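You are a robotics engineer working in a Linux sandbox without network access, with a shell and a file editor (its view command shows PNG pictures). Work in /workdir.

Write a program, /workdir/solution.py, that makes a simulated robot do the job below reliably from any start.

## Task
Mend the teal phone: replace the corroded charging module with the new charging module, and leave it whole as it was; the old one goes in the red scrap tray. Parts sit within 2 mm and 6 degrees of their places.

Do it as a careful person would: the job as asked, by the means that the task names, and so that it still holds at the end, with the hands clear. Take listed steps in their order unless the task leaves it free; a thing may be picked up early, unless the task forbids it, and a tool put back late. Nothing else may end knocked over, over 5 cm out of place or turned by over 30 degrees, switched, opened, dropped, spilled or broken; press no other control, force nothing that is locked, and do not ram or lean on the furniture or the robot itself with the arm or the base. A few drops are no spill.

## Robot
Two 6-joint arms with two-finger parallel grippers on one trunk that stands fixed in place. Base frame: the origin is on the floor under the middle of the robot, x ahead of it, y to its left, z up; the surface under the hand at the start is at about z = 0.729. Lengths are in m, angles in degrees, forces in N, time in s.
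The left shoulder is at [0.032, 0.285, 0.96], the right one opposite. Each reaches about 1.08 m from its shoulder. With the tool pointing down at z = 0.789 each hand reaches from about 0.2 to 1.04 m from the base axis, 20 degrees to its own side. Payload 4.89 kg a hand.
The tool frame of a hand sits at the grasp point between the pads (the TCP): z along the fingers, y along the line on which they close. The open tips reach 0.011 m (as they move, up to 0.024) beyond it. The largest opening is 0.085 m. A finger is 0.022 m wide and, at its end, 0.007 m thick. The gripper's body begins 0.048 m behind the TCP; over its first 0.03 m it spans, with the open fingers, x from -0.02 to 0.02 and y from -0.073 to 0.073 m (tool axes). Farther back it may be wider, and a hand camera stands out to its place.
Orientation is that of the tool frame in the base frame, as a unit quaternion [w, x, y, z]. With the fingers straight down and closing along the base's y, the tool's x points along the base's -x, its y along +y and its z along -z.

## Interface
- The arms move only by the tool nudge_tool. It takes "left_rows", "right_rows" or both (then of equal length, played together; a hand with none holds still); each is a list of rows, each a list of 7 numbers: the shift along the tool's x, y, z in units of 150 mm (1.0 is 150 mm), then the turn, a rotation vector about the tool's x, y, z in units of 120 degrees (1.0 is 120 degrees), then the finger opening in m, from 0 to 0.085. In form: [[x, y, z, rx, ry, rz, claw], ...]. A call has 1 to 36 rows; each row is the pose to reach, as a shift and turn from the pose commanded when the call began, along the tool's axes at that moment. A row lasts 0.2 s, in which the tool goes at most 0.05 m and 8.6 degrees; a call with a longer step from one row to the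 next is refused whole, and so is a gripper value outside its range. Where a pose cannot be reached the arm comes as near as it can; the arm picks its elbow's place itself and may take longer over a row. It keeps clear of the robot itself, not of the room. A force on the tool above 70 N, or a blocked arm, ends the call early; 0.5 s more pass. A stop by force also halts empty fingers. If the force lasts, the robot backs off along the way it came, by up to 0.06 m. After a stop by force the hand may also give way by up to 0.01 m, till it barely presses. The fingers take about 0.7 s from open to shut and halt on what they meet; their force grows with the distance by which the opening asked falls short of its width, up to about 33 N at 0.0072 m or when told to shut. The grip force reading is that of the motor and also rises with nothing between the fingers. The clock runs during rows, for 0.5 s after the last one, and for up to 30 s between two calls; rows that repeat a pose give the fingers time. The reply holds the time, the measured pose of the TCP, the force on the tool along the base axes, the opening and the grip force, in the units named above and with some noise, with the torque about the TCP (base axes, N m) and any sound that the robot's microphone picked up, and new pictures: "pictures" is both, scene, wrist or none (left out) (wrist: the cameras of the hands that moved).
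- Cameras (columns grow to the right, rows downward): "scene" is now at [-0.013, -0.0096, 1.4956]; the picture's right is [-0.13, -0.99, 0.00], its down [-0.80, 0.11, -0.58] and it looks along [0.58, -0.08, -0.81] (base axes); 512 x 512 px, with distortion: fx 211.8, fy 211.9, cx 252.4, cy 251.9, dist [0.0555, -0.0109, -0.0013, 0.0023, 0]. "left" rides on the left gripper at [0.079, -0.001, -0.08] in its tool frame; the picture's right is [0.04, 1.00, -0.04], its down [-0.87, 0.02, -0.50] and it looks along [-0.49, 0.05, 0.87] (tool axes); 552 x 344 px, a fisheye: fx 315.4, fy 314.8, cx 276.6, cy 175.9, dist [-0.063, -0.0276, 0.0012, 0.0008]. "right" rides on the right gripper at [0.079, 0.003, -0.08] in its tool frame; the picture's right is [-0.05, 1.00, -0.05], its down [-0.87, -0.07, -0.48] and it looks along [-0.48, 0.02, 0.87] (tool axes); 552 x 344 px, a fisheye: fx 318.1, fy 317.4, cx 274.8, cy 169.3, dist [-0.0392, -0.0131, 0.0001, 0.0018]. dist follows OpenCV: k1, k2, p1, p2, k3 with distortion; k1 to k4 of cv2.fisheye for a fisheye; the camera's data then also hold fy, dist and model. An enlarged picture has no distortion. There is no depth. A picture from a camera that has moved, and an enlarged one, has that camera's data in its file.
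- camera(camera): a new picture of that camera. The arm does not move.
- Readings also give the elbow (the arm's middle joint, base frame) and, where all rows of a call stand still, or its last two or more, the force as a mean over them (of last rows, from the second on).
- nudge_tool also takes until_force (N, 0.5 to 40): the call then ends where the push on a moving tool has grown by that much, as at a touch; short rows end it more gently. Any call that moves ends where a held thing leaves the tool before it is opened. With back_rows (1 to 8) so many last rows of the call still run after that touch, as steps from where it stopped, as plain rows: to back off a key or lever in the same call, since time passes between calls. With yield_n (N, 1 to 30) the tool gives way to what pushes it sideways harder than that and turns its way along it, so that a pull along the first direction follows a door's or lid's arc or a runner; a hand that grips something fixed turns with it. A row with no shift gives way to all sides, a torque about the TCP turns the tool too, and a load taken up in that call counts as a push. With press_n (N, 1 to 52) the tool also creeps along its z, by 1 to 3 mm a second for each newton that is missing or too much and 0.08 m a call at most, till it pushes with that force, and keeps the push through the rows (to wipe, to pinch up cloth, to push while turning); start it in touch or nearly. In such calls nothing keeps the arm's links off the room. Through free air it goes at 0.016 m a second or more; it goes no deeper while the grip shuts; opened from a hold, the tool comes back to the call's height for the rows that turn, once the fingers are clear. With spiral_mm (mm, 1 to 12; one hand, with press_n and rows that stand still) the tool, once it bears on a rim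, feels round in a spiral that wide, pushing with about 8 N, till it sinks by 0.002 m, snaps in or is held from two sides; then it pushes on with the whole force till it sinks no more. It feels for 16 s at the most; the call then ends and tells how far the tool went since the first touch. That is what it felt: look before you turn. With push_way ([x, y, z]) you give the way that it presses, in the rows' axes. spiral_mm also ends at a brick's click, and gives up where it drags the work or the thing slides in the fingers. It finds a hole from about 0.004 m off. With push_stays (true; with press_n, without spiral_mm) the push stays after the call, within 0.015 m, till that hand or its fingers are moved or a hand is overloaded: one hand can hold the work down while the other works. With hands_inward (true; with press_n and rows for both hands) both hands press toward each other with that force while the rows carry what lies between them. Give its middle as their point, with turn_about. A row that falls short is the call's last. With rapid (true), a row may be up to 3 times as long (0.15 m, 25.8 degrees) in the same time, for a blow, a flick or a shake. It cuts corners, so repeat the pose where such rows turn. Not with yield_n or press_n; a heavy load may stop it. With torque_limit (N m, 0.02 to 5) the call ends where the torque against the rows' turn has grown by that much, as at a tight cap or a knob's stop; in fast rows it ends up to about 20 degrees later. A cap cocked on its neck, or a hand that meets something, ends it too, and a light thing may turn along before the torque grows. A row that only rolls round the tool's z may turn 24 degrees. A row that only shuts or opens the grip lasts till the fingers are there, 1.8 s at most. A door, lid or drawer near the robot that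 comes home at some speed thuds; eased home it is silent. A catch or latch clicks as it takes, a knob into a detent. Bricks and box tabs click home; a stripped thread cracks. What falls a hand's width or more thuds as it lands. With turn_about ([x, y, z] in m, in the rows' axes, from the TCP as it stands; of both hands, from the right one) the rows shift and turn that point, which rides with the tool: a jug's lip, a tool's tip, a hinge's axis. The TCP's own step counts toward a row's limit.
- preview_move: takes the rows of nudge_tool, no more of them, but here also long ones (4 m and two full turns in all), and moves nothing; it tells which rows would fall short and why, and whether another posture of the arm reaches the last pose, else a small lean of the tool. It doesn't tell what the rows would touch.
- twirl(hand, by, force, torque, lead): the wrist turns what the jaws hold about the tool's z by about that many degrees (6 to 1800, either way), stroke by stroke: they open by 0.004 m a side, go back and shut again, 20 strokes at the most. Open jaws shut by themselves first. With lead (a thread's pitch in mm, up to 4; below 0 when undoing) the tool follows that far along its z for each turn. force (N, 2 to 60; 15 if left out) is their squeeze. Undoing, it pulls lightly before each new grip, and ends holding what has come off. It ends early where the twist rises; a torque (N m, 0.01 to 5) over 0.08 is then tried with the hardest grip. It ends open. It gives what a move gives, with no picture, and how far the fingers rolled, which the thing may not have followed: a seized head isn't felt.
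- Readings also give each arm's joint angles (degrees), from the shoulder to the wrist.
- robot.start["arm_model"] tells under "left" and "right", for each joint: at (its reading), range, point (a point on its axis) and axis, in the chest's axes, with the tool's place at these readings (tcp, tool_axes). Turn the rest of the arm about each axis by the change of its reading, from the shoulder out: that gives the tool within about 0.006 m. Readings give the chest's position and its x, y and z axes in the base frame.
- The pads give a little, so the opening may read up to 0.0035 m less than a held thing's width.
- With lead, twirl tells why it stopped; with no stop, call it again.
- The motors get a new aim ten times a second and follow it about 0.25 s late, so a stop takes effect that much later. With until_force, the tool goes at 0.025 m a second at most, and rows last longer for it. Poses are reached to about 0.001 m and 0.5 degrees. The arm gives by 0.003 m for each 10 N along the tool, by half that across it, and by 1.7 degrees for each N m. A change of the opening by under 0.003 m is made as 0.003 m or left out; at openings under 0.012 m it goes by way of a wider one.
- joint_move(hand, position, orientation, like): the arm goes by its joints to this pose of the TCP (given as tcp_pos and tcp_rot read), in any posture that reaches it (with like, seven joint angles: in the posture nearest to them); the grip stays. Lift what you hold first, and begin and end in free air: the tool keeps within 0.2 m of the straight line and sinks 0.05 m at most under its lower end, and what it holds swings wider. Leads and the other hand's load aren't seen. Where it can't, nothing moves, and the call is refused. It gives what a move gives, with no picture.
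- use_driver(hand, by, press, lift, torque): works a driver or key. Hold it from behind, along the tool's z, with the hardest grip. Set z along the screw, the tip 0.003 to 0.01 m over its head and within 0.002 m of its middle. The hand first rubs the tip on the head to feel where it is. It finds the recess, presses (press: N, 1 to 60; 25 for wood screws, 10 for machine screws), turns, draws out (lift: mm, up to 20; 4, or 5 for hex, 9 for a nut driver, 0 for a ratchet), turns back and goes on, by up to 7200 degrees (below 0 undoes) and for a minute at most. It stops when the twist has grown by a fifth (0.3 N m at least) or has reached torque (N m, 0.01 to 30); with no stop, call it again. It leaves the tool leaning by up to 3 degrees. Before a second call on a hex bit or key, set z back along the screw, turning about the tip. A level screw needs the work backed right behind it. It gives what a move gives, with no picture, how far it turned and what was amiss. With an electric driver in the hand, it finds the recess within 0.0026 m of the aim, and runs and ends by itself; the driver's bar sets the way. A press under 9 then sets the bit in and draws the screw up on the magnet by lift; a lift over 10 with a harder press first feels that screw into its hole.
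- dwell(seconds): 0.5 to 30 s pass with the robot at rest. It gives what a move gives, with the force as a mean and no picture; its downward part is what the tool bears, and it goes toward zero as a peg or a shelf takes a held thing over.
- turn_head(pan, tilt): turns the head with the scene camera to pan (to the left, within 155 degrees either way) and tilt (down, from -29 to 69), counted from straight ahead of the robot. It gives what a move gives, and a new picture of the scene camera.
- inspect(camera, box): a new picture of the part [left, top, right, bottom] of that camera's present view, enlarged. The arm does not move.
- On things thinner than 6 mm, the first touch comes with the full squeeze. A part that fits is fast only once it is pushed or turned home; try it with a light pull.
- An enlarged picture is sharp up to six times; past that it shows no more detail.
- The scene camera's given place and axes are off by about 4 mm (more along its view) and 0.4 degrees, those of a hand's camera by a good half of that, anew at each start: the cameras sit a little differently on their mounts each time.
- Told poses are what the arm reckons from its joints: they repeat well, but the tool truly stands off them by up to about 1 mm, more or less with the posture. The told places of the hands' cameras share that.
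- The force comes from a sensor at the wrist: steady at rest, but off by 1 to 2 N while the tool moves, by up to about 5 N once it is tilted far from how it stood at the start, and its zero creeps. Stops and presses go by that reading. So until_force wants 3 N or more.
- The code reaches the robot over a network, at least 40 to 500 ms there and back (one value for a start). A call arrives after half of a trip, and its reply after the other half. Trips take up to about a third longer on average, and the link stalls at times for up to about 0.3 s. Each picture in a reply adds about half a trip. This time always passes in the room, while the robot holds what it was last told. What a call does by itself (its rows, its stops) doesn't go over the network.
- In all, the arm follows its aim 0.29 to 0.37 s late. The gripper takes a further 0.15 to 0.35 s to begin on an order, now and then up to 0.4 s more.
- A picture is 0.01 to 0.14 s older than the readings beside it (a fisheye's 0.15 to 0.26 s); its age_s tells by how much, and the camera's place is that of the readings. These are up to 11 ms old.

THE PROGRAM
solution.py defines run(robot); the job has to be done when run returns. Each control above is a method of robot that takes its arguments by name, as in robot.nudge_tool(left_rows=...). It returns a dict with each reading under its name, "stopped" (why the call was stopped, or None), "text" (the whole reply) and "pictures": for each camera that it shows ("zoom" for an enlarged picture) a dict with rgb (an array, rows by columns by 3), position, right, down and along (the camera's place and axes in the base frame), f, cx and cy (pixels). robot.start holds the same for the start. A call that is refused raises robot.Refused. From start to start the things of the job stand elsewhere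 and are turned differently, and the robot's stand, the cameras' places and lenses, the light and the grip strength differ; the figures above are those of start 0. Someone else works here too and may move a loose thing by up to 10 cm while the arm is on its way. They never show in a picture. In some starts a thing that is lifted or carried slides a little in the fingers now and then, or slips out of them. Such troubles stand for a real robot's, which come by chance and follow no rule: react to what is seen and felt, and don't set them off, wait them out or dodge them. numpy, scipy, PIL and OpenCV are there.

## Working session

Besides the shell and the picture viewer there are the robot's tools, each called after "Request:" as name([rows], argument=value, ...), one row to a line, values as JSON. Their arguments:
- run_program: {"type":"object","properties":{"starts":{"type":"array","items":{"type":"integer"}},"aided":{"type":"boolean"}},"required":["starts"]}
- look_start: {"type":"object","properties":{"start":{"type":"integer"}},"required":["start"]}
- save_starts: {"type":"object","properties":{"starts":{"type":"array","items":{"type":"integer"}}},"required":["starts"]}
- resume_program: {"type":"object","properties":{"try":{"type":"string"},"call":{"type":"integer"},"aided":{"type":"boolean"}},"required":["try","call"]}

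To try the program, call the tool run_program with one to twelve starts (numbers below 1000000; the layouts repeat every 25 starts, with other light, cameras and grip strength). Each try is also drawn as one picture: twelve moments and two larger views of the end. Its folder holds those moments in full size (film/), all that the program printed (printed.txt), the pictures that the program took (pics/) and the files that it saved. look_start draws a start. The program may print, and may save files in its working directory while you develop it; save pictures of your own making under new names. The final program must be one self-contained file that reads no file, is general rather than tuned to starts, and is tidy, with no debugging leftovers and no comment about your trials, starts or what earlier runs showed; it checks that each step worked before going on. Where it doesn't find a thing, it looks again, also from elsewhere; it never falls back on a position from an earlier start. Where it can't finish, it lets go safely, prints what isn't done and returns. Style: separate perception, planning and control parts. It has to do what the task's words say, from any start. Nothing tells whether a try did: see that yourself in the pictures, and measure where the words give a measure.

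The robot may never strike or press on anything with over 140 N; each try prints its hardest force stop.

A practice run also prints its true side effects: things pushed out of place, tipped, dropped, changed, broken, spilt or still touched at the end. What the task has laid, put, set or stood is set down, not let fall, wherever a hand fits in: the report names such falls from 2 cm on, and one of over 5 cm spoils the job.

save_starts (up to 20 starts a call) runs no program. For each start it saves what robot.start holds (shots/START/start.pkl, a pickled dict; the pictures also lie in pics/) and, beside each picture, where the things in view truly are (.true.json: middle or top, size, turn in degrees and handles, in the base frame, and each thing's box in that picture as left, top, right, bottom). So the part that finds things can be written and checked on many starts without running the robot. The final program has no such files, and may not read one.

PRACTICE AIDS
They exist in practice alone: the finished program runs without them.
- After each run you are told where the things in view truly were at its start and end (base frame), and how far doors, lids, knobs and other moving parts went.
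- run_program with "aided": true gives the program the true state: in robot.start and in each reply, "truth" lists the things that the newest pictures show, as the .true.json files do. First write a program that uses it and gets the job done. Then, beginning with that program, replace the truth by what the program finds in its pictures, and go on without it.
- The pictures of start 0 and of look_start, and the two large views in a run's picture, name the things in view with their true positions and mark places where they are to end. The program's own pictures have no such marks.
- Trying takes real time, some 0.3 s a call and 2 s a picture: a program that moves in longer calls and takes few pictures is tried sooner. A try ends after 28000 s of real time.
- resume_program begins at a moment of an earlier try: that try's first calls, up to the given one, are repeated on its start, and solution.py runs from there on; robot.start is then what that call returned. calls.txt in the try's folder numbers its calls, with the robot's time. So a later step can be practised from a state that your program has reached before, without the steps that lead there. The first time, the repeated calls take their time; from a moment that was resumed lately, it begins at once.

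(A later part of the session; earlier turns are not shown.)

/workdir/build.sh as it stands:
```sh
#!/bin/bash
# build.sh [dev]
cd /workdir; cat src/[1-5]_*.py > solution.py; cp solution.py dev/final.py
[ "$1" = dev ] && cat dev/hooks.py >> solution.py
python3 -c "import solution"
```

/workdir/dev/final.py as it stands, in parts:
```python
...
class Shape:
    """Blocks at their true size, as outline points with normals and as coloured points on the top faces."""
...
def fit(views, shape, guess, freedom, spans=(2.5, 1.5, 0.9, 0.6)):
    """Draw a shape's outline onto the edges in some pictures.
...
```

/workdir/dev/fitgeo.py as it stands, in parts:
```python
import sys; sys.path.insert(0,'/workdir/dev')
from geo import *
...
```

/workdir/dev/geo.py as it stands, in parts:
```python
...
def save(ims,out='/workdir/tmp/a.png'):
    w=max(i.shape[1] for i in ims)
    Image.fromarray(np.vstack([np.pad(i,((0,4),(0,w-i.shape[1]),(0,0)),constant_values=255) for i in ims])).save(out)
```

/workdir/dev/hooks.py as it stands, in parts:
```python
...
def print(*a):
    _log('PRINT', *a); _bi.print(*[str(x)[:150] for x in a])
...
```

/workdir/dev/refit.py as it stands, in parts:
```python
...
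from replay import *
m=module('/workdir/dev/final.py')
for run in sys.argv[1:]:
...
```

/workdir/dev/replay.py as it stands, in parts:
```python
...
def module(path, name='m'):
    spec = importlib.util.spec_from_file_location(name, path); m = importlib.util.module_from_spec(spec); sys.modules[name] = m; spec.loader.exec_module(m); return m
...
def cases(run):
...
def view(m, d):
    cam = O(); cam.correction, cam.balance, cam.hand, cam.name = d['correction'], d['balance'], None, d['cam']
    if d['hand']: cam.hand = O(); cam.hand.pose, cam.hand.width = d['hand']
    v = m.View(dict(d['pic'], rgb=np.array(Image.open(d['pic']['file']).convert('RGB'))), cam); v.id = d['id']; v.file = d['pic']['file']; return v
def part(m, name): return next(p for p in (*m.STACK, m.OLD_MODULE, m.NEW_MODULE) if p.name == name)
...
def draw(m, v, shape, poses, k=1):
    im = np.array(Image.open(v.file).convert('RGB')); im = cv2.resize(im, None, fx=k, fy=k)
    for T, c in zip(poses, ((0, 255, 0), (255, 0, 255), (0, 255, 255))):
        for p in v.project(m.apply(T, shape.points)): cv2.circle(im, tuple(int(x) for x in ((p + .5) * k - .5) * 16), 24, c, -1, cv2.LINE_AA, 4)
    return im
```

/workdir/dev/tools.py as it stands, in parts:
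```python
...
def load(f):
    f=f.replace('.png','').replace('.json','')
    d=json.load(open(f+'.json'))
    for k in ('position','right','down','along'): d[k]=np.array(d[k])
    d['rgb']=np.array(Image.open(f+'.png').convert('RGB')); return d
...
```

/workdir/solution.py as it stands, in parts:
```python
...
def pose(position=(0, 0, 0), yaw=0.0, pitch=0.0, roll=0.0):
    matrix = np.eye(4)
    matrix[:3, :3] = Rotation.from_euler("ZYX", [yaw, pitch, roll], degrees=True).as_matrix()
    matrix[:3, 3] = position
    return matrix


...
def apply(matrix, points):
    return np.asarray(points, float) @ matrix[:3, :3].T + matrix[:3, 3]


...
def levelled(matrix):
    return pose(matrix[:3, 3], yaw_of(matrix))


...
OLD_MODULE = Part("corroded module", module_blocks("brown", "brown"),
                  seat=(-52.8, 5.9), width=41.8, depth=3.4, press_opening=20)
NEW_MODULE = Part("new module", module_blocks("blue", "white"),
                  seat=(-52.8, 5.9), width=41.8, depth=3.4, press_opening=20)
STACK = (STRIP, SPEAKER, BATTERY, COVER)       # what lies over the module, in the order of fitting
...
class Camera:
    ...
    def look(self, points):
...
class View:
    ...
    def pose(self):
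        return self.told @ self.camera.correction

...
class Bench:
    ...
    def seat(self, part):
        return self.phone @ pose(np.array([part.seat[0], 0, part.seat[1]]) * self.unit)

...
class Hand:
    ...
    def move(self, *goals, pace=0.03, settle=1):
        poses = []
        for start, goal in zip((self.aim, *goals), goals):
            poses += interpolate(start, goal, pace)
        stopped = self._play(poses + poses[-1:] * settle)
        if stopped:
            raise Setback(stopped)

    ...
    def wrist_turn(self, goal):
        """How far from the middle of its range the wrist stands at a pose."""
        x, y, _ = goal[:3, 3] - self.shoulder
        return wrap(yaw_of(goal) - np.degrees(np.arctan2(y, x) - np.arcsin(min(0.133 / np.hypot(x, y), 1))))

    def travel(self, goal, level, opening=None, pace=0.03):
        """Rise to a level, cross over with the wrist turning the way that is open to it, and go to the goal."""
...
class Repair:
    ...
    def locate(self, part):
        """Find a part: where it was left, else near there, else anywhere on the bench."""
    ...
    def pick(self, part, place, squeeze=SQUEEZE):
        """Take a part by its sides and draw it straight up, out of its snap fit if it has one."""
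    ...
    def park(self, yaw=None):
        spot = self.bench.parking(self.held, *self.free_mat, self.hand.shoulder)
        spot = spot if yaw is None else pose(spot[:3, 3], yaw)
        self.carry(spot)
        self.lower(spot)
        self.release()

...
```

```bash
cd /workdir && awk '/== put_in battery/{f=1} f' runs/013_start0/log.txt | cut -c1-165 | head -62;  awk '/== take_out back/{f=1} f' runs/013_start0/log.txt | cut -c1-165 | head -18
```

```text
184 325.3 == put_in battery
185 329.2     mv   tip (-127.6 -195.7 24.5 | 0.2 -0.2 0.3) err [ 0.06 -0.23  0.81] w 58.0/58.1 g 0 f [ 0.9  0.1 -0.6] 
186 329.2   fit battery [35] score 0.83 seat (-127.2 -196.5 -31.4 | 0.0 -0.1 -0.0) chg (-0.3 -0.6 -0.1 | 0.1 -0.1 0.1) vs truth [ 1.07  0.23 -0.85] yaw 0.4 tilt 0
186 329.2  -pick battery
187 331.6     mv   tip (-127.6 -196.5 -17.4 | 0.2 -0.1 0.2) err [-0.14  0.13  0.37] w 53.2/53.1 g 0 f [-0.2 -0.5  0.3] 
188 333.8     mv F tip (-128.0 -196.8 -26.2 | 0.2 -0.2 0.3) err [0.36 0.33 0.17] w 53.2/53.1 g 0 f [ 0.  -0.5  0.1] 
189 335.5     mv   tip (-128.1 -196.8 -27.3 | 0.2 -0.1 0.2) err [0.36 0.33 0.07] w 46.0/41.1 g 19 f [ 0.  -0.3  0. ] 
190 337.2     mv   tip (-127.7 -196.9 -19.3 | 0.2 -0.1 0.2) err [0.06 0.43 0.07] w 46.0/41.1 g 18 f [-0.1 -0.1 -1.1] 
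190 337.2  -carry
191 340.9     mv   tip (-0.5 -0.1 16.3 | 0.2 -0.1 0.2) err [-0.33 -0.11  0.36] w 46.0/41.1 g 19 f [-0.4 -0.4 -0.8] 
192 340.9   fit battery [36] score 0.77 seat (0.6 -0.3 12.0 | 0.3 -0.4 0.2) chg (0.3 -0.5 -0.2 | 0.3 -0.4 0.2) vs truth [ 1.27 -0.32 -0.43] yaw -0.3 tilt 0
192 340.9  -lower
193 342.3     mv   tip (-0.6 0.2 11.1 | -0.4 0.2 0.1) err [-0.6   0.17  0.43] w 46.0/41.1 g 19 f [-0.1 -0.3 -0.4] 
194 344.7     mv F tip (-0.8 0.2 5.2 | -0.4 0.2 -0.0) err [-0.4   0.07  0.  ] w 46.0/41.1 g 19 f [-0.2 -0.7  0.7] ): the force on the tool changed by as muc
195 346.2     mv   tip (-0.9 0.1 6.2 | -0.4 0.2 -0.0) err [-0.3   0.07  0.  ] w 52.1/52.1 g 0 f [-0.2 -0.5 -0.1] 
196 347.3     mv   tip (-1.2 0.1 24.4 | -0.4 0.2 0.1) err [-0.    0.07 -0.29] w 52.1/52.1 g 0 f [ 0.2 -0.4 -0.8] 
197 349.2     mv   tip (-0.0 0.5 31.8 | -0.4 0.2 0.1) err [-0.37 -0.35  0.48] w 58.0/58.1 g 0 f [-0.1 -0.6 -1.1] 
198 349.2   fit battery [37] score 0.84 seat (-0.1 0.5 0.8 | -0.4 -0.2 -0.0) chg (-0.5 0.5 -0.1 | -0.1 -0.1 0.1) vs truth [ 0.8   0.63 -0.62] yaw 0.0 tilt 0
198 349.2  -press_home battery
199 352.1     mv   tip (-0.7 -0.1 16.4 | -0.4 -0.2 0.3) err [ 0.23  0.12 -0.18] w 22.0/22.0 g 0 f [-0.1 -0.3 -0.1] 
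200 354.2     mv F tip (-0.7 0.1 11.6 | -0.4 -0.2 0.3) err [ 0.13 -0.08  0.  ] w 22.0/22.0 g 0 f [0.2 0.  0.9] ): the force on the tool changed by as muc
201 355.3     mv   tip (-0.7 0.1 11.5 | -0.4 -0.2 0.3) err [ 0.13 -0.08 -1.9 ] w 22.4/22.0 g 0 f [-0.2 -0.6  4.3] 
202 356.6     mv   tip (-0.6 0.3 11.5 | -0.2 -0.2 0.3) err [-0.03 -0.27 -3.9 ] w 22.4/22.0 g 1 f [-1.3 -1.3  8.6] 
203 357.9     mv   tip (-0.1 0.1 11.4 | -0.2 -0.2 0.3) err [-0.65 -0.17 -5.8 ] w 22.4/22.0 g 0 f [-1.3  0.  12.1] 
204 359.2     mv   tip (-0.2 0.1 11.2 | -0.2 -0.3 0.4) err [-0.78 -0.17 -7.6 ] w 22.4/22.0 g 0 f [-0.6 -0.3 15.9] 
205 360.6     mv   tip (-0.6 0.2 10.3 | -0.2 -0.2 0.3) err [-0.6  -0.41 -8.7 ] w 22.4/22.0 g 1 f [-1.4  0.  18.9] heard: snap 
206 362.3     mv   tip (-0.3 -0.1 11.5 | 0.3 -0.1 0.1) err [-0.17  0.22  0.1 ] w 22.0/22.0 g 0 f [ 0.  -0.4  0. ] 
207 363.4     mv   tip (-0.5 0.1 13.3 | 0.2 -0.1 0.1) err [-0.07  0.02 -0.08] w 22.0/22.0 g 0 f [ 0.3 -0.2 -0.4] 
208 365.1     mv F tip (-0.7 -0.1 10.6 | 0.2 -0.1 0.1) err [0.13 0.12 0.  ] w 22.0/22.0 g 0 f [ 0.4 -0.5  0.7] ): the force on the tool changed by as muc
209 366.0     mv   tip (-0.9 -0.1 20.6 | 0.2 -0.1 0.1) err [0.33 0.02 0.11] w 22.0/22.0 g 0 f [ 0.4 -0.6 -1.3] 
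209 366.0 == put_in back cover
210 370.1     mv   tip (-198.1 -71.2 30.2 | 0.3 -0.1 0.1) err [-0.22  0.17  0.11] w 75.6/75.0 g 0 f [ 0.4 -0.6 -0.2] 
211 370.1   fit back cover [38] score 0.93 seat (-198.6 -70.9 -29.4 | 0.0 0.3 0.1) chg (-0.2 0.2 0.2 | 0.1 0.1 -0.0) vs truth [ 0.53  0.35 -0.58] yaw 0.4 tilt 0
211 370.1  -pick back cover
212 372.6     mv   tip (-198.4 -70.9 -11.8 | -0.2 -0.1 0.1) err [-0.15  0.03  0.3 ] w 70.5/70.0 g 0 f [ 0.1 -0.1  0.2] 
213 375.1     mv F tip (-198.5 -71.1 -23.4 | -0.2 -0.1 0.1) err [-0.05  0.23 -0.1 ] w 70.5/70.0 g 0 f [-0.1 -0.7  0.2] 
214 376.8     mv   tip (-198.5 -71.0 -25.5 | 0.3 -0.1 0.1) err [-0.05  0.13 -0.2 ] w 62.9/58.0 g 19 f [-0.1 -0.5  0.1] 
215 378.5     mv   tip (-198.6 -71.1 -17.8 | 0.3 -0.1 0.1) err [0.05 0.23 0.1 ] w 62.9/58.0 g 20 f [ 0.  -0.4 -1.4] 
215 378.5  -carry
216 382.0     mv   tip (0.1 -0.2 18.3 | 0.3 -0.1 0.1) err [0.05 0.1  0.19] w 62.9/58.0 g 19 f [-0.4 -0.5 -0.5] 
217 382.0   fit back cover [39] score 0.80 seat (0.5 0.1 14.3 | -0.0 0.3 0.0) chg (0.5 0.2 -0.1 | -0.0 0.3 0.0) vs truth [ 0.78 -0.14 -0.9 ] yaw 0.4 tilt 0
217 382.0  -lower
218 383.4     mv   tip (-0.9 -0.2 11.2 | 0.3 -0.7 0.2) err [ 0.54 -0.19 -0.01] w 62.9/58.0 g 18 f [-0.4 -0.2 -0.4] 
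219 385.8     mv F tip (-0.2 -0.2 4.7 | 0.2 -0.7 0.2) err [-0.06  0.01  0.  ] w 62.9/58.0 g 18 f [ 0.4 -0.6  0.5] ): the force on the tool changed by as muc
220 387.3     mv   tip (-0.3 -0.2 6.5 | 0.3 -0.7 0.2) err [-0.06  0.01  0.  ] w 69.2/69.0 g 0 f [-0.3 -0.7  0.1] 
221 388.4     mv   tip (-0.8 -0.1 28.4 | 0.3 -0.6 0.3) err [ 0.44 -0.19 -0.09] w 69.2/69.0 g 0 f [ 0.3 -0.8 -1. ] 
222 390.3     mv   tip (0.0 -0.3 33.1 | -0.2 -0.1 0.1) err [ 0.16  0.33 -0.01] w 75.2/75.0 g 0 f [-0.2 -0.5 -1.5] 
223 390.3   fit back cover [40] score 0.88 seat (-0.0 0.1 0.7 | 0.1 -0.1 0.2) chg (-0.1 0.0 -0.0 | 0.3 0.1 0.0) vs truth [ 0.29  0.02 -0.5 ] yaw -0.5 tilt 0
223 390.3  -press_home back cover
224 393.1     mv   tip (-0.1 0.2 18.8 | -0.2 -0.1 0.1) err [ 0.1  -0.17 -0.15] w 35.9/36.0 g 0 f [ 0.3 -0.4 -0.3] 
225 395.3     mv F tip (-0.1 0.2 13.7 | -0.2 -0.1 0.1) err [ 0.1  -0.17  0.  ] w 35.9/36.0 g 0 f [ 0.3 -0.3  0.8] ): the force on the tool changed by as muc
226 396.4     mv   tip (-0.0 0.3 13.6 | -0.2 -0.1 0.1) err [ 0.   -0.27 -1.9 ] w 35.9/36.0 g 0 f [-0.1 -0.7  4. ] 
227 397.7     mv   tip (0.3 0.2 13.5 | -0.2 -0.1 0.2) err [-0.36 -0.03 -3.7 ] w 36.5/36.0 g 1 f [-0.3  0.3  8.1] 
228 399.0     mv   tip (0.3 0.5 13.3 | -0.2 -0.3 0.2) err [-0.45 -0.34 -5.5 ] w 36.5/36.0 g 1 f [ 0.4 -0.9 12. ] 
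229 400.3     mv   tip (0.4 0.4 13.3 | -0.4 -0.3 0.3) err [-0.43 -0.23 -7.4 ] w 36.9/36.0 g 2 f [-0.1 -0.7 14.1] 
230 401.7     mv   tip (0.5 0.7 13.1 | -0.4 -0.3 0.3) err [-0.79 -0.59 -9.2 ] w 36.9/36.0 g 2 f [-0.8 -0.8 18.3] 
231 403.9     mv   tip (0.3 0.1 12.2 | -0.0 -0.2 0.1) err [ -0.56  -0.16 -10.7 ] w 34.0/36.0 g 9 f [-3.9 -6.1 24.7] heard: snap 
232 405.7     mv   tip (0.2 -0.1 13.9 | -0.0 -0.0 0.0) err [0. 0. 0.] w 33.3/36.0 g 0 f [ 0.1 -0.9 -0.5] ): the held thing left the tool; the comma
232 405.7 PRINT Trying again: stopped in row 6 (right hand): the held thing left the tool; the commanded pose is now the measured one
232 405.7  -let_go
233 407.0     mv   tip (0.2 -0.1 14.5 | -0.0 -0.0 0.0) err [ 0.  -0.   0.2] w 40.1/39.3 g 0 f [-0.1 -0.9 -0.2] 
234 408.1     mv   tip (0.3 -0.0 34.2 | -0.0 -0.0 0.0) err [-0.1 -0.   0.5] w 40.1/39.3 g 0 f [ 0.2 -0.7 -0.7] 
 19  35.8 == take_out back cover
 20  42.4     mv   tip (-0.1 -0.0 32.4 | 0.2 0.0 0.1) err [ 0.1   0.03 -0.03] w 75.2/75.0 g 0 f [-0.2 -0.1  0.1] 
 21  42.4   fit back cover [8] score 0.92 seat (0.1 -0.1 -0.3 | 0.0 0.1 0.1) chg (0.1 -0.1 -0.3 | 0.0 0.1 0.1) vs truth [ 0.35 -0.15 -0.5 ] yaw 0.4 tilt 0
 21  42.4  -pick back cover
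 22  44.2     mv   tip (-0.4 -0.1 17.4 | 0.2 -0.0 0.0) err [ 0.45 -0.16 -0.02] w 69.9/70.0 g 0 f [-0.4 -0.4  0.3] 
 23  46.7     mv F tip (-0.0 0.1 5.5 | 0.2 0.0 0.1) err [ 0.05 -0.16 -0.12] w 69.9/70.0 g 0 f [ 0.1 -0.5  0.4] 
 24  48.8     mv   tip (-0.0 -0.3 3.6 | 0.2 -0.0 -0.1) err [ 0.15  0.14 -0.22] w 62.9/58.0 g 19 f [-0.3 -0.5  0.2] 
 25  51.1     mv   tip (-0.0 0.1 19.2 | 0.2 -0.0 -0.1) err [ 0.05 -0.26  0.18] w 62.9/58.0 g 19 f [-0.2 -0.1 -1.2] heard: pop 
 25  51.1  -carry
 26  54.4     mv   tip (-198.7 -71.5 18.6 | 0.2 -0.0 -0.1) err [-0.15 -0.   -0.09] w 62.9/58.0 g 19 f [ 0.  -0.6  0. ] 
 27  54.4   fit back cover [9] score 0.81 seat (-198.6 -71.4 14.2 | -0.1 0.5 0.0) chg (-0.0 -0.1 -0.6 | -0.1 0.5 0.0) vs truth [ 0.36 -0.09 -0.05] yaw 0.4 tilt 0
 27  54.4  -lower
 28  56.4     mv   tip (-198.5 -71.5 -18.9 | 0.2 -0.5 0.1) err [-0.18  0.07  0.01] w 62.9/58.0 g 19 f [0.  0.1 0.4] 
 29  59.0     mv F tip (-198.5 -71.3 -25.1 | 0.2 -0.2 -0.1) err [-0.38 -0.13  0.  ] w 62.9/58.0 g 19 f [0.3 0.2 0.5] d): the force on the tool changed by as mu
 30  60.7     mv   tip (-198.5 -71.3 -23.3 | 0.2 -0.6 0.1) err [-0.28 -0.13  0.  ] w 69.2/69.0 g 0 f [-0.1  0.   0.5] 
 31  62.4     mv   tip (-198.8 -71.5 28.0 | 0.2 -0.6 0.1) err [ 0.12 -0.03  0.31] w 69.2/69.0 g 0 f [-0.1 -0.3 -0.8] 
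 31  62.4 == take_out battery
 32  66.3     mv   tip (-1.0 0.2 31.3 | 0.2 0.0 0.2) err [ 0.33 -0.18  0.11] w 58.0/58.1 g 0 f [-1.   0.1  0.2] 
```

View /workdir/runs/013_start0/film.png

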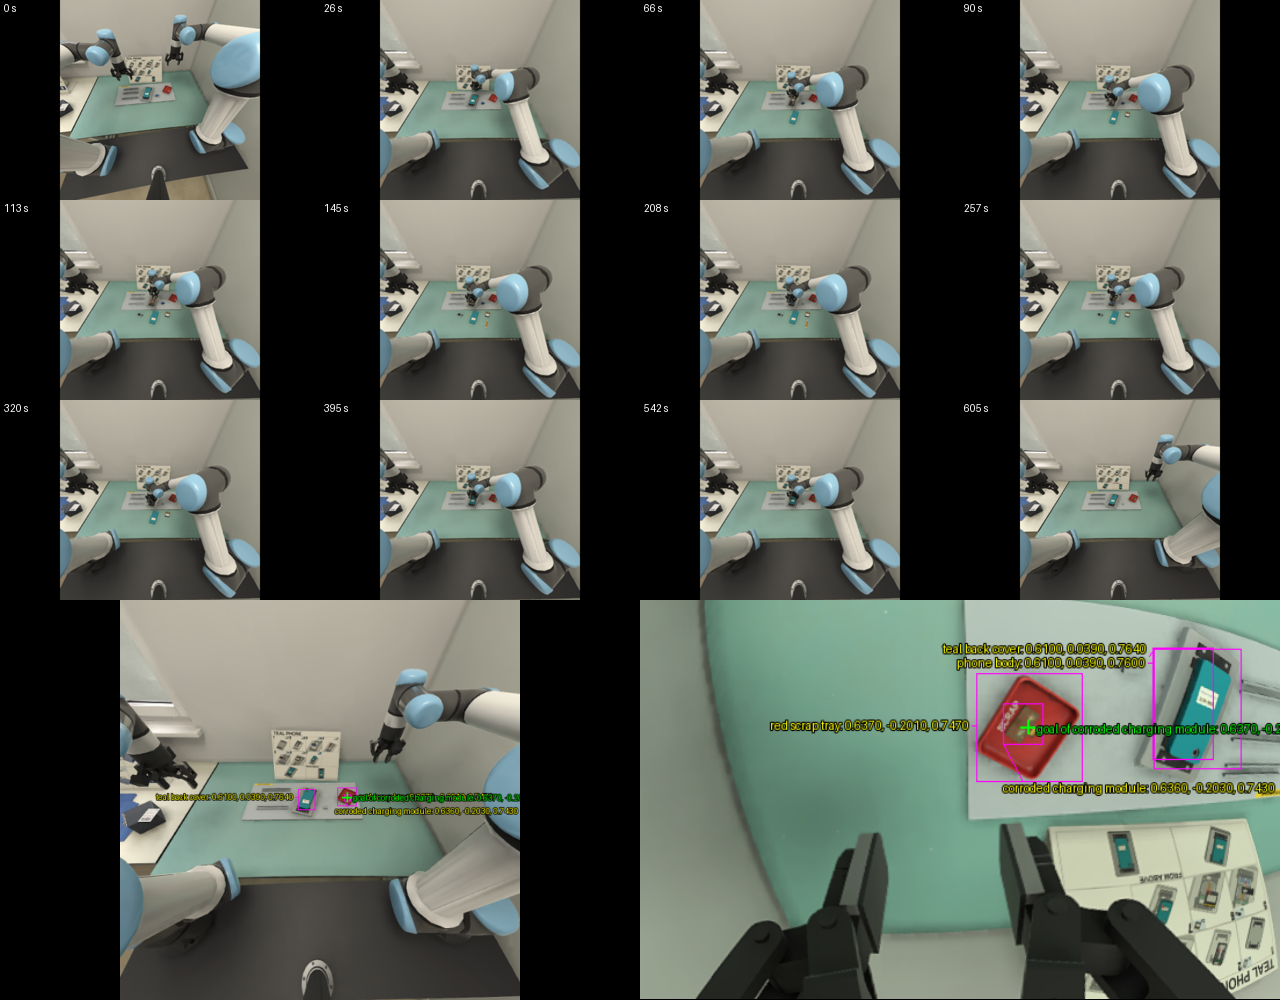

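```bash
cd /workdir && cat > dev/show.py <<'EOF'
"""show.py run cols scale id[:which]... : overlay guess (green) and current-source fit (magenta) for the fit whose last view is id"""
import sys; sys.path.insert(0,'/workdir/dev')
from replay import *
m=module('/workdir/dev/final.py')
cs=[c for c in cases(sys.argv[1]) if c['kind']=='fit' and c['part']]; cols=int(sys.argv[2]); k=float(sys.argv[3]); ims=[]
for a in sys.argv[4:]:
    c=[c for c in cs if c['views'][-1]['id']==int(a)]; c=max(c,key=lambda c:c['score'])
    vs=[view(m,d) for d in c['views']]; sh=m.Shape(part(m,c['part']).blocks,c['scale'])
    r=m.fit(vs,sh,*c['args'],**c['kw']); im=draw(m,vs[-1],sh,[c['args'][0],r.pose],k)
    cv2.putText(im,'%s %.2f'%(a,r.score),(5,20),0,0.6,(255,255,0),2); ims.append(im)
h=max(i.shape[0] for i in ims); w=max(i.shape[1] for i in ims); M=np.zeros((h*((len(ims)+cols-1)//cols),w*cols,3),np.uint8)
for n,i in enumerate(ims): M[n//cols*h:n//cols*h+i.shape[0],n%cols*w:n%cols*w+i.shape[1]]=i
Image.fromarray(M).save('/tmp/o.png')
EOF
python3 dev/show.py runs/013_start0 3 1 22 23 24 25 30 31; cat dev/fitgeo.py; python3 -c "
import pickle
st,c=pickle.load(open('runs/013_start0/calls.pkl','rb'))
seen={}
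for n,k,r in c:
    for t in r.get('truth',[]): seen.setdefault(t['name'],t)
for t in seen.values(): print(t)"
```

```text
import sys; sys.path.insert(0,'/workdir/dev')
from geo import *
def outline(x0,x1,y0,y1,r,sides='xXyYc',n=14):
    P=[];N=[]; t=np.linspace(0.12,0.88,n)
    for s,(a,b,nn) in dict(x=((x0,y0+r),(x0,y1-r),(-1,0)),X=((x1,y0+r),(x1,y1-r),(1,0)),y=((x0+r,y0),(x1-r,y0),(0,-1)),Y=((x0+r,y1),(x1-r,y1),(0,1))).items():
        if s in sides: P+=list(np.outer(1-t,a)+np.outer(t,b)); N+=[nn]*n
    if 'c' in sides:
        for k,(cx,cy) in enumerate(((x1-r,y1-r),(x0+r,y1-r),(x0+r,y0+r),(x1-r,y0+r))):
            for a in np.radians(k*90+np.array([15,35,55,75])): nn=np.array([np.cos(a),np.sin(a)]); P.append([cx,cy]+r*nn); N.append(nn)
    return np.array(P,float),np.array(N,float)
def fit(name,pics,g,sides='xXyY',pol=0,fix=(),f=toW,far=False):
    g=np.array(g,float); g0=g.copy()
    for rng in (1.0,0.6,0.4):
        obs=[]
        P,N=outline(*g[:4],g[5],sides)
        for p in pics:
            img=np.sqrt(cv2.GaussianBlur(p['rgb'].astype(np.float32),(0,0),0.8))
            s=np.linspace(-rng,rng,41); Q=np.concatenate([P[:,None]+N[:,None]*s[None,:,None],np.full((len(P),41,1),g[4])],2)
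            v=sample(p,Q,img**2,f); d=np.gradient(v,axis=1)/(s[1]-s[0])
            m=np.linalg.norm(d,axis=2) if pol==0 else -pol*d.sum(2)
            ok=~np.isnan(m).any(1); m=np.nan_to_num(m); k=m.argmax(1); ok&=(k>0)&(k<40)&(m.max(1)>25)
            W=f(Q[np.arange(len(P)),k]); R=axes(p); C=p['position']+R@X[:3]
            O=f(np.zeros(3)); A=np.stack([f(e)-O for e in np.eye(3)],1); Cl=np.linalg.solve(A,C-O)
            if far: ok&=((Cl[:2]-P)*N).sum(1)<0
            obs.append((Q[np.arange(len(P)),k],Cl,ok))
        def res(g):
            P,N=outline(*g[:4],g[5],sides); r=[]
            for Q,C,ok in obs:
                H=C+(Q-C)*((g[4]-C[2])/(Q[:,2]-C[2]))[:,None]
                r+=list(((H[:,:2]-P)*N).sum(1)[ok])
            return np.r_[r,(g-g0)*[10 if i in fix else 0.02 for i in range(6)]]
        s=least_squares(res,g,loss='soft_l1',f_scale=0.1); g=s.x
    print(name,g.round(2),'n',len(s.fun),'mad',np.median(np.abs(s.fun)).round(3))
if __name__=='__main__':
    A=[pic(5,n) for n in (33,34,35,37,38,41)]
    fit('bat label',A+[pic(6,50)],(-22.1,7.5,-19,19,10,0),pol=1)
    fit('bat stripe',A+[pic(6,50)],(17.6,23,-22.2,22.2,10,0),pol=1)
    fit('bat contact',A+[pic(6,50)],(24.4,28.3,-1.3,1.3,10,0),pol=1)
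    fit('bat contact',A+[pic(6,50)],(24.4,28.3,2.9,5.5,10,0),pol=1)
    fit('bat top',A+[pic(6,50)],(-30,29,-23,23,10,0),fix=(4,),far=True)
    S=A+[pic(6,73),pic(6,82)]
    fit('grille',S,(-60.3,-45.3,-23.1,-3.9,10.7,5.5),'xXyYc',pol=1)
    fit('spk top',S,(-64.3,-41.3,-26.5,26.5,10.7,0),fix=(4,),far=True)
    T=[pic(6,n) for n in (105,106,109,110,112)]
    fit('plate near',T+A,(-38.6,-32.4,-5.7,5.7,9,0))
    fit('plate far',T+A,(31.4,37.6,-5.7,5.7,9,0))
    fit('plug near',T+A,(-40.2,-30.8,-7.3,7.3,9,0),fix=(4,),far=True)
    fit('plug far',T+A,(29.8,39.2,-7.3,7.3,9,0),fix=(4,),far=True)
    fit('band',T,(-28,28,-7.0,7.0,2.2,0),'yY')
    M=T+[pic(7,144)]
    fit('mod top',M,(-64.3,-41.3,-21,21,6,1),fix=(4,),far=True)
    fit('port',M,(-64.3,-56,-4.2,4.2,6,0),'XyY',pol=-1)
    fit('gold',[pic(7,144),pic(7,143)],(-39,-34,-5.2,5.2,3.3,0),pol=1,fix=(4,))
    fit('gold up',[pic(7,174),pic(7,178)],(-39,-34,-5.2,5.2,4.3,0),pol=1)
    fit('port up',[pic(7,174),pic(7,178)],(-64.3,-56,-4.2,4.2,7.1,0),'XyY',pol=-1)
    fit('tab',[pic(7,144),pic(7,143)],(-41,-32,-7.2,7.2,3.3,0),'XyY',pol=-1,fix=(4,))
    fit('bar',A+T,(-91,-70,-35,35,-0.3,0),pol=-1,far=True)
    fit('shield',A+T+[pic(7,145)],(45,63,-25,3,5,0),pol=1)
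    fit('lens',A+T+[pic(7,145)],(48.5,59.5,10,21,10,5.5),'c',pol=1)
    fit('screw',A+T,(-83.7,-77.3,-28.3,-21.9,0,3.2),'c',pol=1)
    save([ortho(pic(3,2),(-80,80),(-40,40),12.7,0.125),ortho(pic(6,104),(-105,105),(-62,62),3,0.16)])
{'name': 'phone body', 'centre': [0.61, 0.039, 0.76], 'size': [0.063, 0.138, 0.014], 'yaw': -108.0, 'tilt': 0, 'foot_top_z': [0.753, 0.767]}
{'name': 'charging module', 'centre': [0.57, -0.068, 0.746], 'size': [0.042, 0.032, 0.004], 'yaw': -83.0, 'tilt': 0, 'foot_top_z': [0.744, 0.749]}
{'name': 'teal back cover', 'centre': [0.61, 0.039, 0.764], 'size': [0.063, 0.138, 0.012], 'yaw': -108.0, 'tilt': 0, 'foot_top_z': [0.758, 0.77]}
{'name': 'scrap', 'top': [0.636, -0.201, 0.741], 'size': [0.097, 0.079], 'yaw': 148.0}
{'name': 'red scrap tray', 'centre': [0.636, -0.201, 0.747], 'size': [0.103, 0.085, 0.02], 'yaw': 148.0, 'tilt': 0, 'foot_top_z': [0.736, 0.757]}
{'name': 'phone holder', 'centre': [0.61, 0.039, 0.747], 'size': [0.115, 0.201, 0.02], 'yaw': -108.0, 'tilt': 0, 'foot_top_z': [0.736, 0.757]}
{'name': 'port repair parts board', 'centre': [0.63, 0.058, 0.736], 'size': [0.658, 0.281, 0.015], 'yaw': -91.0, 'tilt': 0, 'foot_top_z': [0.729, 0.744]}
{'name': 'port repair leaflet', 'centre': [0.898, 0.04, 0.862], 'size': [0.42, 0.193, 0.265], 'yaw': -94.0, 'tilt': 0, 'foot_top_z': [0.729, 0.994]}
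{'name': 'speaker box', 'centre': [0.56, 0.055, 0.763], 'size': [0.053, 0.023, 0.009], 'yaw': -108.0, 'tilt': 0, 'foot_top_z': [0.759, 0.768]}
{'name': 'corroded charging module', 'centre': [0.564, 0.053, 0.761], 'size': [0.042, 0.032, 0.004], 'yaw': -108.0, 'tilt': 0, 'foot_top_z': [0.759, 0.763]}
{'name': 'link strip', 'centre': [0.609, 0.039, 0.762], 'size': [0.015, 0.079, 0.008], 'yaw': -108.0, 'tilt': 0, 'foot_top_z': [0.759, 0.766]}
{'name': 'flat battery', 'centre': [0.609, 0.039, 0.764], 'size': [0.046, 0.059, 0.007], 'yaw': -108.0, 'tilt': 0, 'foot_top_z': [0.76, 0.767]}
```

View /tmp/o.png

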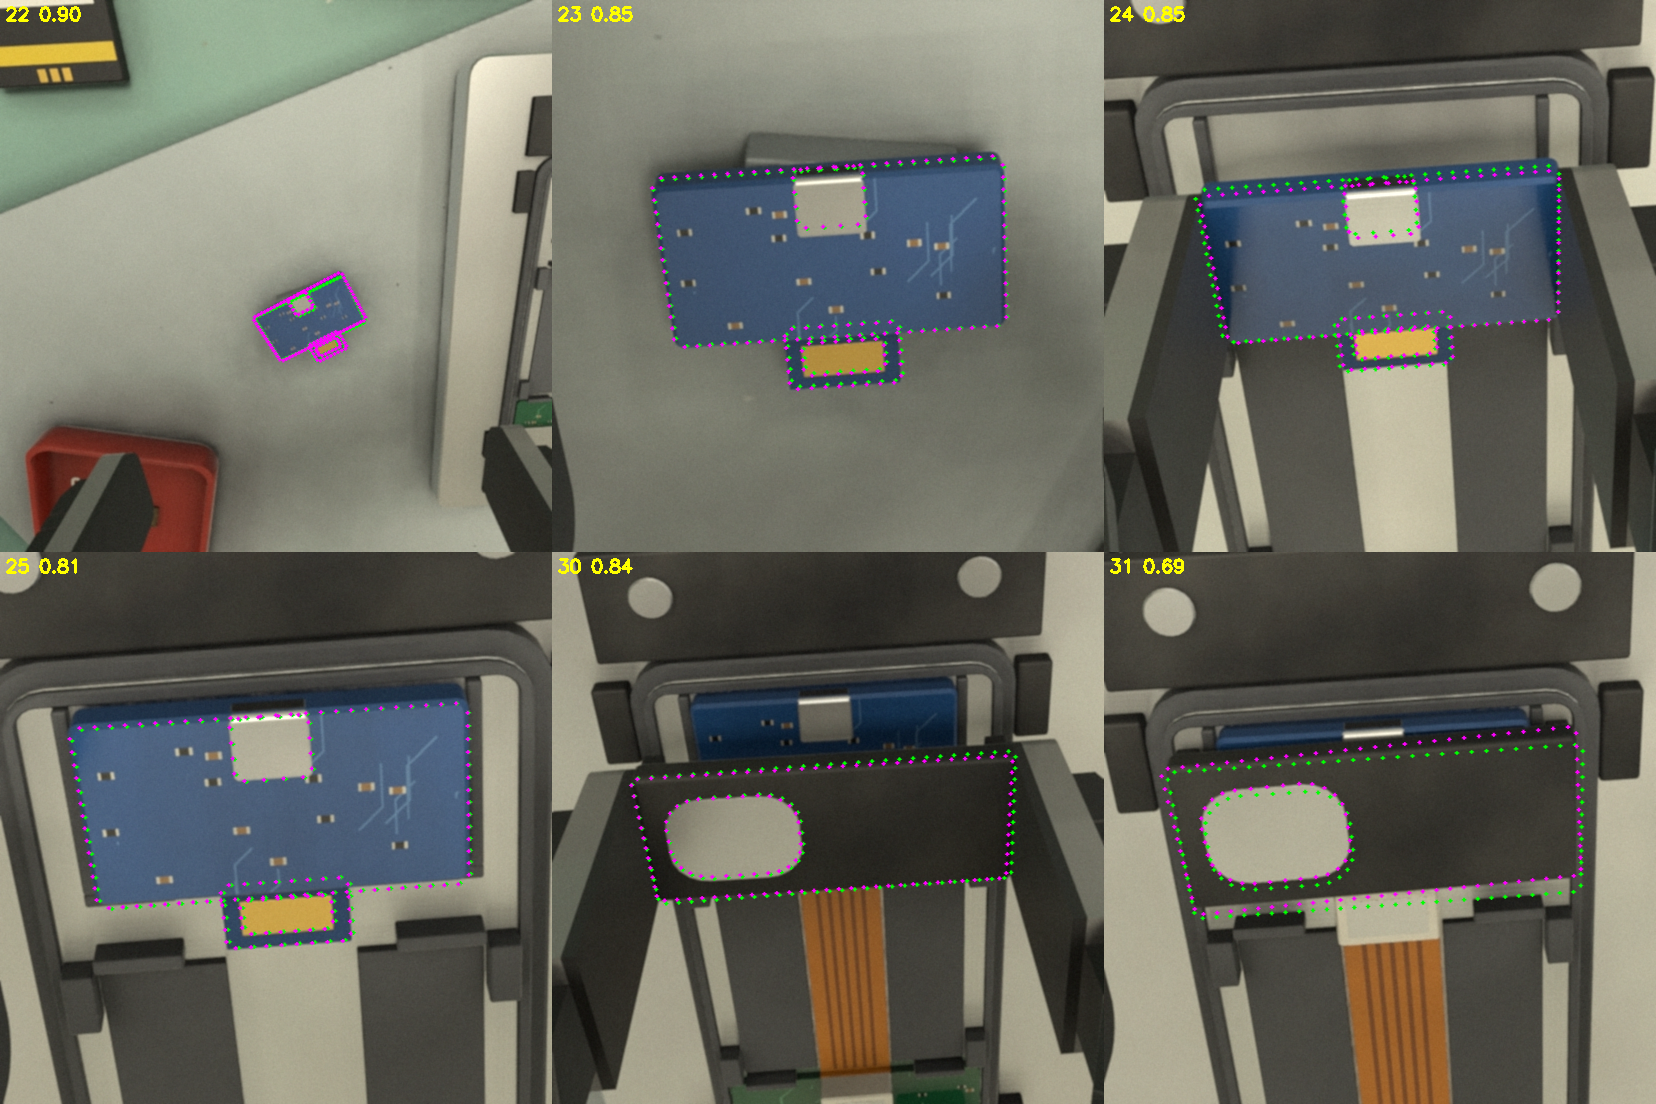

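```bash
cd /workdir && ./build.sh dev && cat >> solution.py <<'EOF'

def _around(s):
    b = s.bench
    s.pick(OLD_MODULE, b.seat(OLD_MODULE)); s.park()
    s.locate(NEW_MODULE)
    rec = []
    for part in (NEW_MODULE, OLD_MODULE, *STACK):
        place = levelled(b.places[part]); sh = b.shapes[part]
        for yaw, back, h in ((-135, 0, .045), (-90, 0, .05), (-40, 0.02, .05), (0, 0, .045), (0, -.04, .05), (45, -.02, .05), (90, 0, .05), (145, 0, .045), (170, -.03, .05)):
            H = place @ pose((0, 0, h + sh.radius * 0.3), yaw) @ pose((back, 0, 0))
            if abs(s.hand.wrist_turn(H)) > 168: continue
            s.hand.travel(H, b.travel_level, 0.085); s.hand.move(H)
            v = s.wrist.look(apply(place, sh.points * (1 + 0.008 / sh.radius)))
            fit([v], sh, place, (3, 3, 0.3, 0.1, 0.1, 4))
_steps = Repair.steps
Repair.steps = lambda s: _steps(s)[:6] + [("around", lambda: _around(s))]
EOF
```

```text
(no output)
```

Request:
run_program(starts=[0], aided=true)

```text
start 0: the program ran to its end; ended at 201 s after 100 calls; force stops 0; side effects: none; picture: runs/014_start0/film.png
truly, at the start (base frame, m): phone body middle [0.61, 0.039, 0.76], turned -108.0 degrees; charging module middle [0.57, -0.068, 0.746], turned -83.0 degrees; teal back cover middle [0.61, 0.039, 0.764], turned -108.0 degrees; scrap top [0.636, -0.201, 0.741], turned 148.0 degrees; red scrap tray middle [0.636, -0.201, 0.747], turned 148.0 degrees; phone holder middle [0.61, 0.039, 0.747], turned -108.0 degrees; port repair parts board middle [0.63, 0.058, 0.736], turned -91.0 degrees; port repair leaflet middle [0.898, 0.04, 0.862], turned -94.0 degrees
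truly, at the end (base frame, m): phone body middle [0.61, 0.039, 0.76], turned -108.0 degrees; charging module middle [0.57, -0.068, 0.746], turned -83.0 degrees; link strip middle [0.435, 0.223, 0.733], turned -107.0 degrees; speaker box middle [0.423, -0.173, 0.733], turned -107.0 degrees; flat battery middle [0.429, 0.115, 0.733], turned -108.0 degrees; teal back cover middle [0.397, -0.026, 0.735], turned -108.0 degrees; corroded charging module middle [0.331, -0.163, 0.731], turned -138.0 degrees; scrap top [0.636, -0.201, 0.741], turned 148.0 degrees; red scrap tray middle [0.636, -0.201, 0.747], turned 148.0 degrees
Trying again: stopped in row 18 (right hand): the held thing left the tool; the commanded pose is now the measured one
Trying again: the fingers did not close on the corroded module
Trying again: the fingers did not close on the corroded module
Trying again: the fingers did not close on the corroded module
Trying again: the fingers did not close on the corroded module
Trying again: the fingers did not close on the corroded module
Stopped: the fingers did not close on the corroded module. Not done: around.
```

```bash
cd /workdir && awk '/-pick corroded/{f=1} f' runs/014_start0/log.txt | cut -c1-175 | head -24; grep -n "" runs/014_start0/calls.txt | sed -n 70,80p | cut -c1-200
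```

```text
 67 132.9  -pick corroded module
 68 137.8     mv   tip (-52.3 0.4 9.2 | -0.1 -0.2 0.1) err [-0.62 -0.13  0.1 ] w 44.8/44.3 g 0 f [-0.4 -0.4  0.4] 
 69 139.7     mv F tip (-52.1 0.5 3.1 | -0.1 -0.2 0.0) err [-0.92 -0.23 -0.2 ] w 44.8/44.3 g 0 f [-0.3 -0.4  2.3] 
 70 141.4     mv   tip (-52.4 -0.1 3.8 | -0.1 -0.2 0.0) err [-0.42  0.27 -1.3 ] w 42.0/36.9 g 20 f [-0.9 -1.1  5. ] 
 71 143.7     mv   tip (-52.3 0.4 18.2 | -0.1 -0.2 0.0) err [-0.62 -0.23  0.3 ] w 41.6/36.9 g 18 f [ 0.  -0.6 -0.1] heard: pop 
 71 143.7  -carry
 72 148.2     mv   tip (-208.4 -266.5 16.5 | -0.1 -0.2 0.0) err [0. 0. 0.] w 35.2/36.9 g 0 f [0.  0.2 0.4] d): the held thing left the tool; the comm
 72 148.2 PRINT Trying again: stopped in row 18 (right hand): the held thing left the tool; the commanded pose is now the measured one
 72 148.2  -let_go
 73 149.9     mv   tip (-208.5 -266.5 18.4 | -0.1 -0.2 0.0) err [0. 0. 0.] w 48.1/47.9 g 0 f [-0.3  0.3  0.2] 
 74 150.8     mv   tip (-208.6 -266.8 30.8 | -0.1 -0.3 0.1) err [ 0.3  0.3 -0.4] w 48.1/47.9 g 0 f [-0.1  0.2 -0.5] 
 74 150.8  -pick corroded module
 75 156.3     mv   tip (-53.2 0.2 9.2 | -0.1 -0.2 0.0) err [ 0.28 -0.33  0.  ] w 44.1/44.3 g 0 f [-0.2 -0.7 -0.1] 
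 76 158.2     mv F tip (-53.1 0.3 3.3 | -0.1 -0.2 0.0) err [ 0.18 -0.33 -0.4 ] w 44.5/44.3 g 0 f [-0.1 -0.4  0.9] 
 77 159.9     mv   tip (-53.2 0.1 3.4 | -0.1 -0.2 0.0) err [ 0.28 -0.13 -1.5 ] w 37.6/36.9 g 1 f [-0.5 -0.6  5. ] 
 77 159.9 PRINT Trying again: the fingers did not close on the corroded module
 77 159.9  -let_go
 78 162.1     mv   tip (-53.2 0.1 4.4 | -0.1 -0.2 0.0) err [ 0.28 -0.13 -1.7 ] w 43.1/43.6 g 0 f [-0.1  0.1  0.2] 
 79 163.2     mv   tip (-53.0 0.0 22.9 | -0.1 -0.2 0.0) err [ 0.08 -0.03 -0.2 ] w 43.1/43.6 g 0 f [-0.2 -0.1 -0.7] 
 79 163.2  -pick corroded module
 80 164.7     mv   tip (-53.4 0.1 9.3 | -0.1 -0.2 0.0) err [ 0.48 -0.23 -0.2 ] w 43.1/44.3 g 0 f [-0.5 -0.4 -0.1] 
 81 166.6     mv F tip (-53.3 0.2 3.2 | -0.1 -0.2 0.0) err [ 0.38 -0.33 -0.5 ] w 43.5/44.3 g 0 f [ 0.1 -0.3  2.6] 
 82 168.3     mv   tip (-53.4 0.3 3.4 | -0.1 -0.1 0.1) err [ 0.38 -0.43 -1.7 ] w 36.5/36.9 g 0 f [-0.9  0.7  4.5] 
 82 168.3 PRINT Trying again: the fingers did not close on the corroded module
70:70 141.4 s nudge_tool
71:71 143.7 s nudge_tool
72:72 148.2 s nudge_tool
73:73 149.9 s nudge_tool
74:74 150.8 s nudge_tool
75:75 156.3 s nudge_tool
76:76 158.2 s nudge_tool
77:77 159.9 s nudge_tool
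78:78 162.1 s nudge_tool
79:79 163.2 s nudge_tool
80:80 164.7 s nudge_tool
```

```bash
cd /workdir && python3 - <<'EOF'
s=open('solution.py').read()
s=s.replace("    s.pick(OLD_MODULE, b.seat(OLD_MODULE)); s.park()\n","")
s=s.replace('_steps(s)[:6] + [','_steps(s)[:6] + [("out", s.take_out, OLD_MODULE), ')
open('solution.py','w').write(s)
EOF
```

```text
(no output)
```

Request:
run_program(starts=[0], aided=true)

```text
start 0: the program ran to its end; ended at 464 s after 298 calls; force stops 0; side effects: none; picture: runs/015_start0/film.png
truly, at the start (base frame, m): phone body middle [0.61, 0.039, 0.76], turned -108.0 degrees; charging module middle [0.57, -0.068, 0.746], turned -83.0 degrees; teal back cover middle [0.61, 0.039, 0.764], turned -108.0 degrees; scrap top [0.636, -0.201, 0.741], turned 148.0 degrees; red scrap tray middle [0.636, -0.201, 0.747], turned 148.0 degrees; phone holder middle [0.61, 0.039, 0.747], turned -108.0 degrees; port repair parts board middle [0.63, 0.058, 0.736], turned -91.0 degrees; port repair leaflet middle [0.898, 0.04, 0.862], turned -94.0 degrees
truly, at the end (base frame, m): phone body middle [0.61, 0.039, 0.76], turned -108.0 degrees; charging module middle [0.57, -0.068, 0.746], turned -83.0 degrees; link strip middle [0.435, 0.211, 0.733], turned -107.0 degrees; speaker box middle [0.423, -0.206, 0.733], turned -108.0 degrees; flat battery middle [0.432, 0.103, 0.733], turned -108.0 degrees; teal back cover middle [0.396, -0.059, 0.735], turned -108.0 degrees; corroded charging module middle [0.333, 0.069, 0.731], turned -108.0 degrees; scrap top [0.636, -0.201, 0.741], turned 148.0 degrees; red scrap tray middle [0.636, -0.201, 0.747], turned 148.0 degrees
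Trying again: stopped in row 14 (right hand): the held thing left the tool; the commanded pose is now the measured one
The phone is mended and the corroded module lies in the scrap tray.
```

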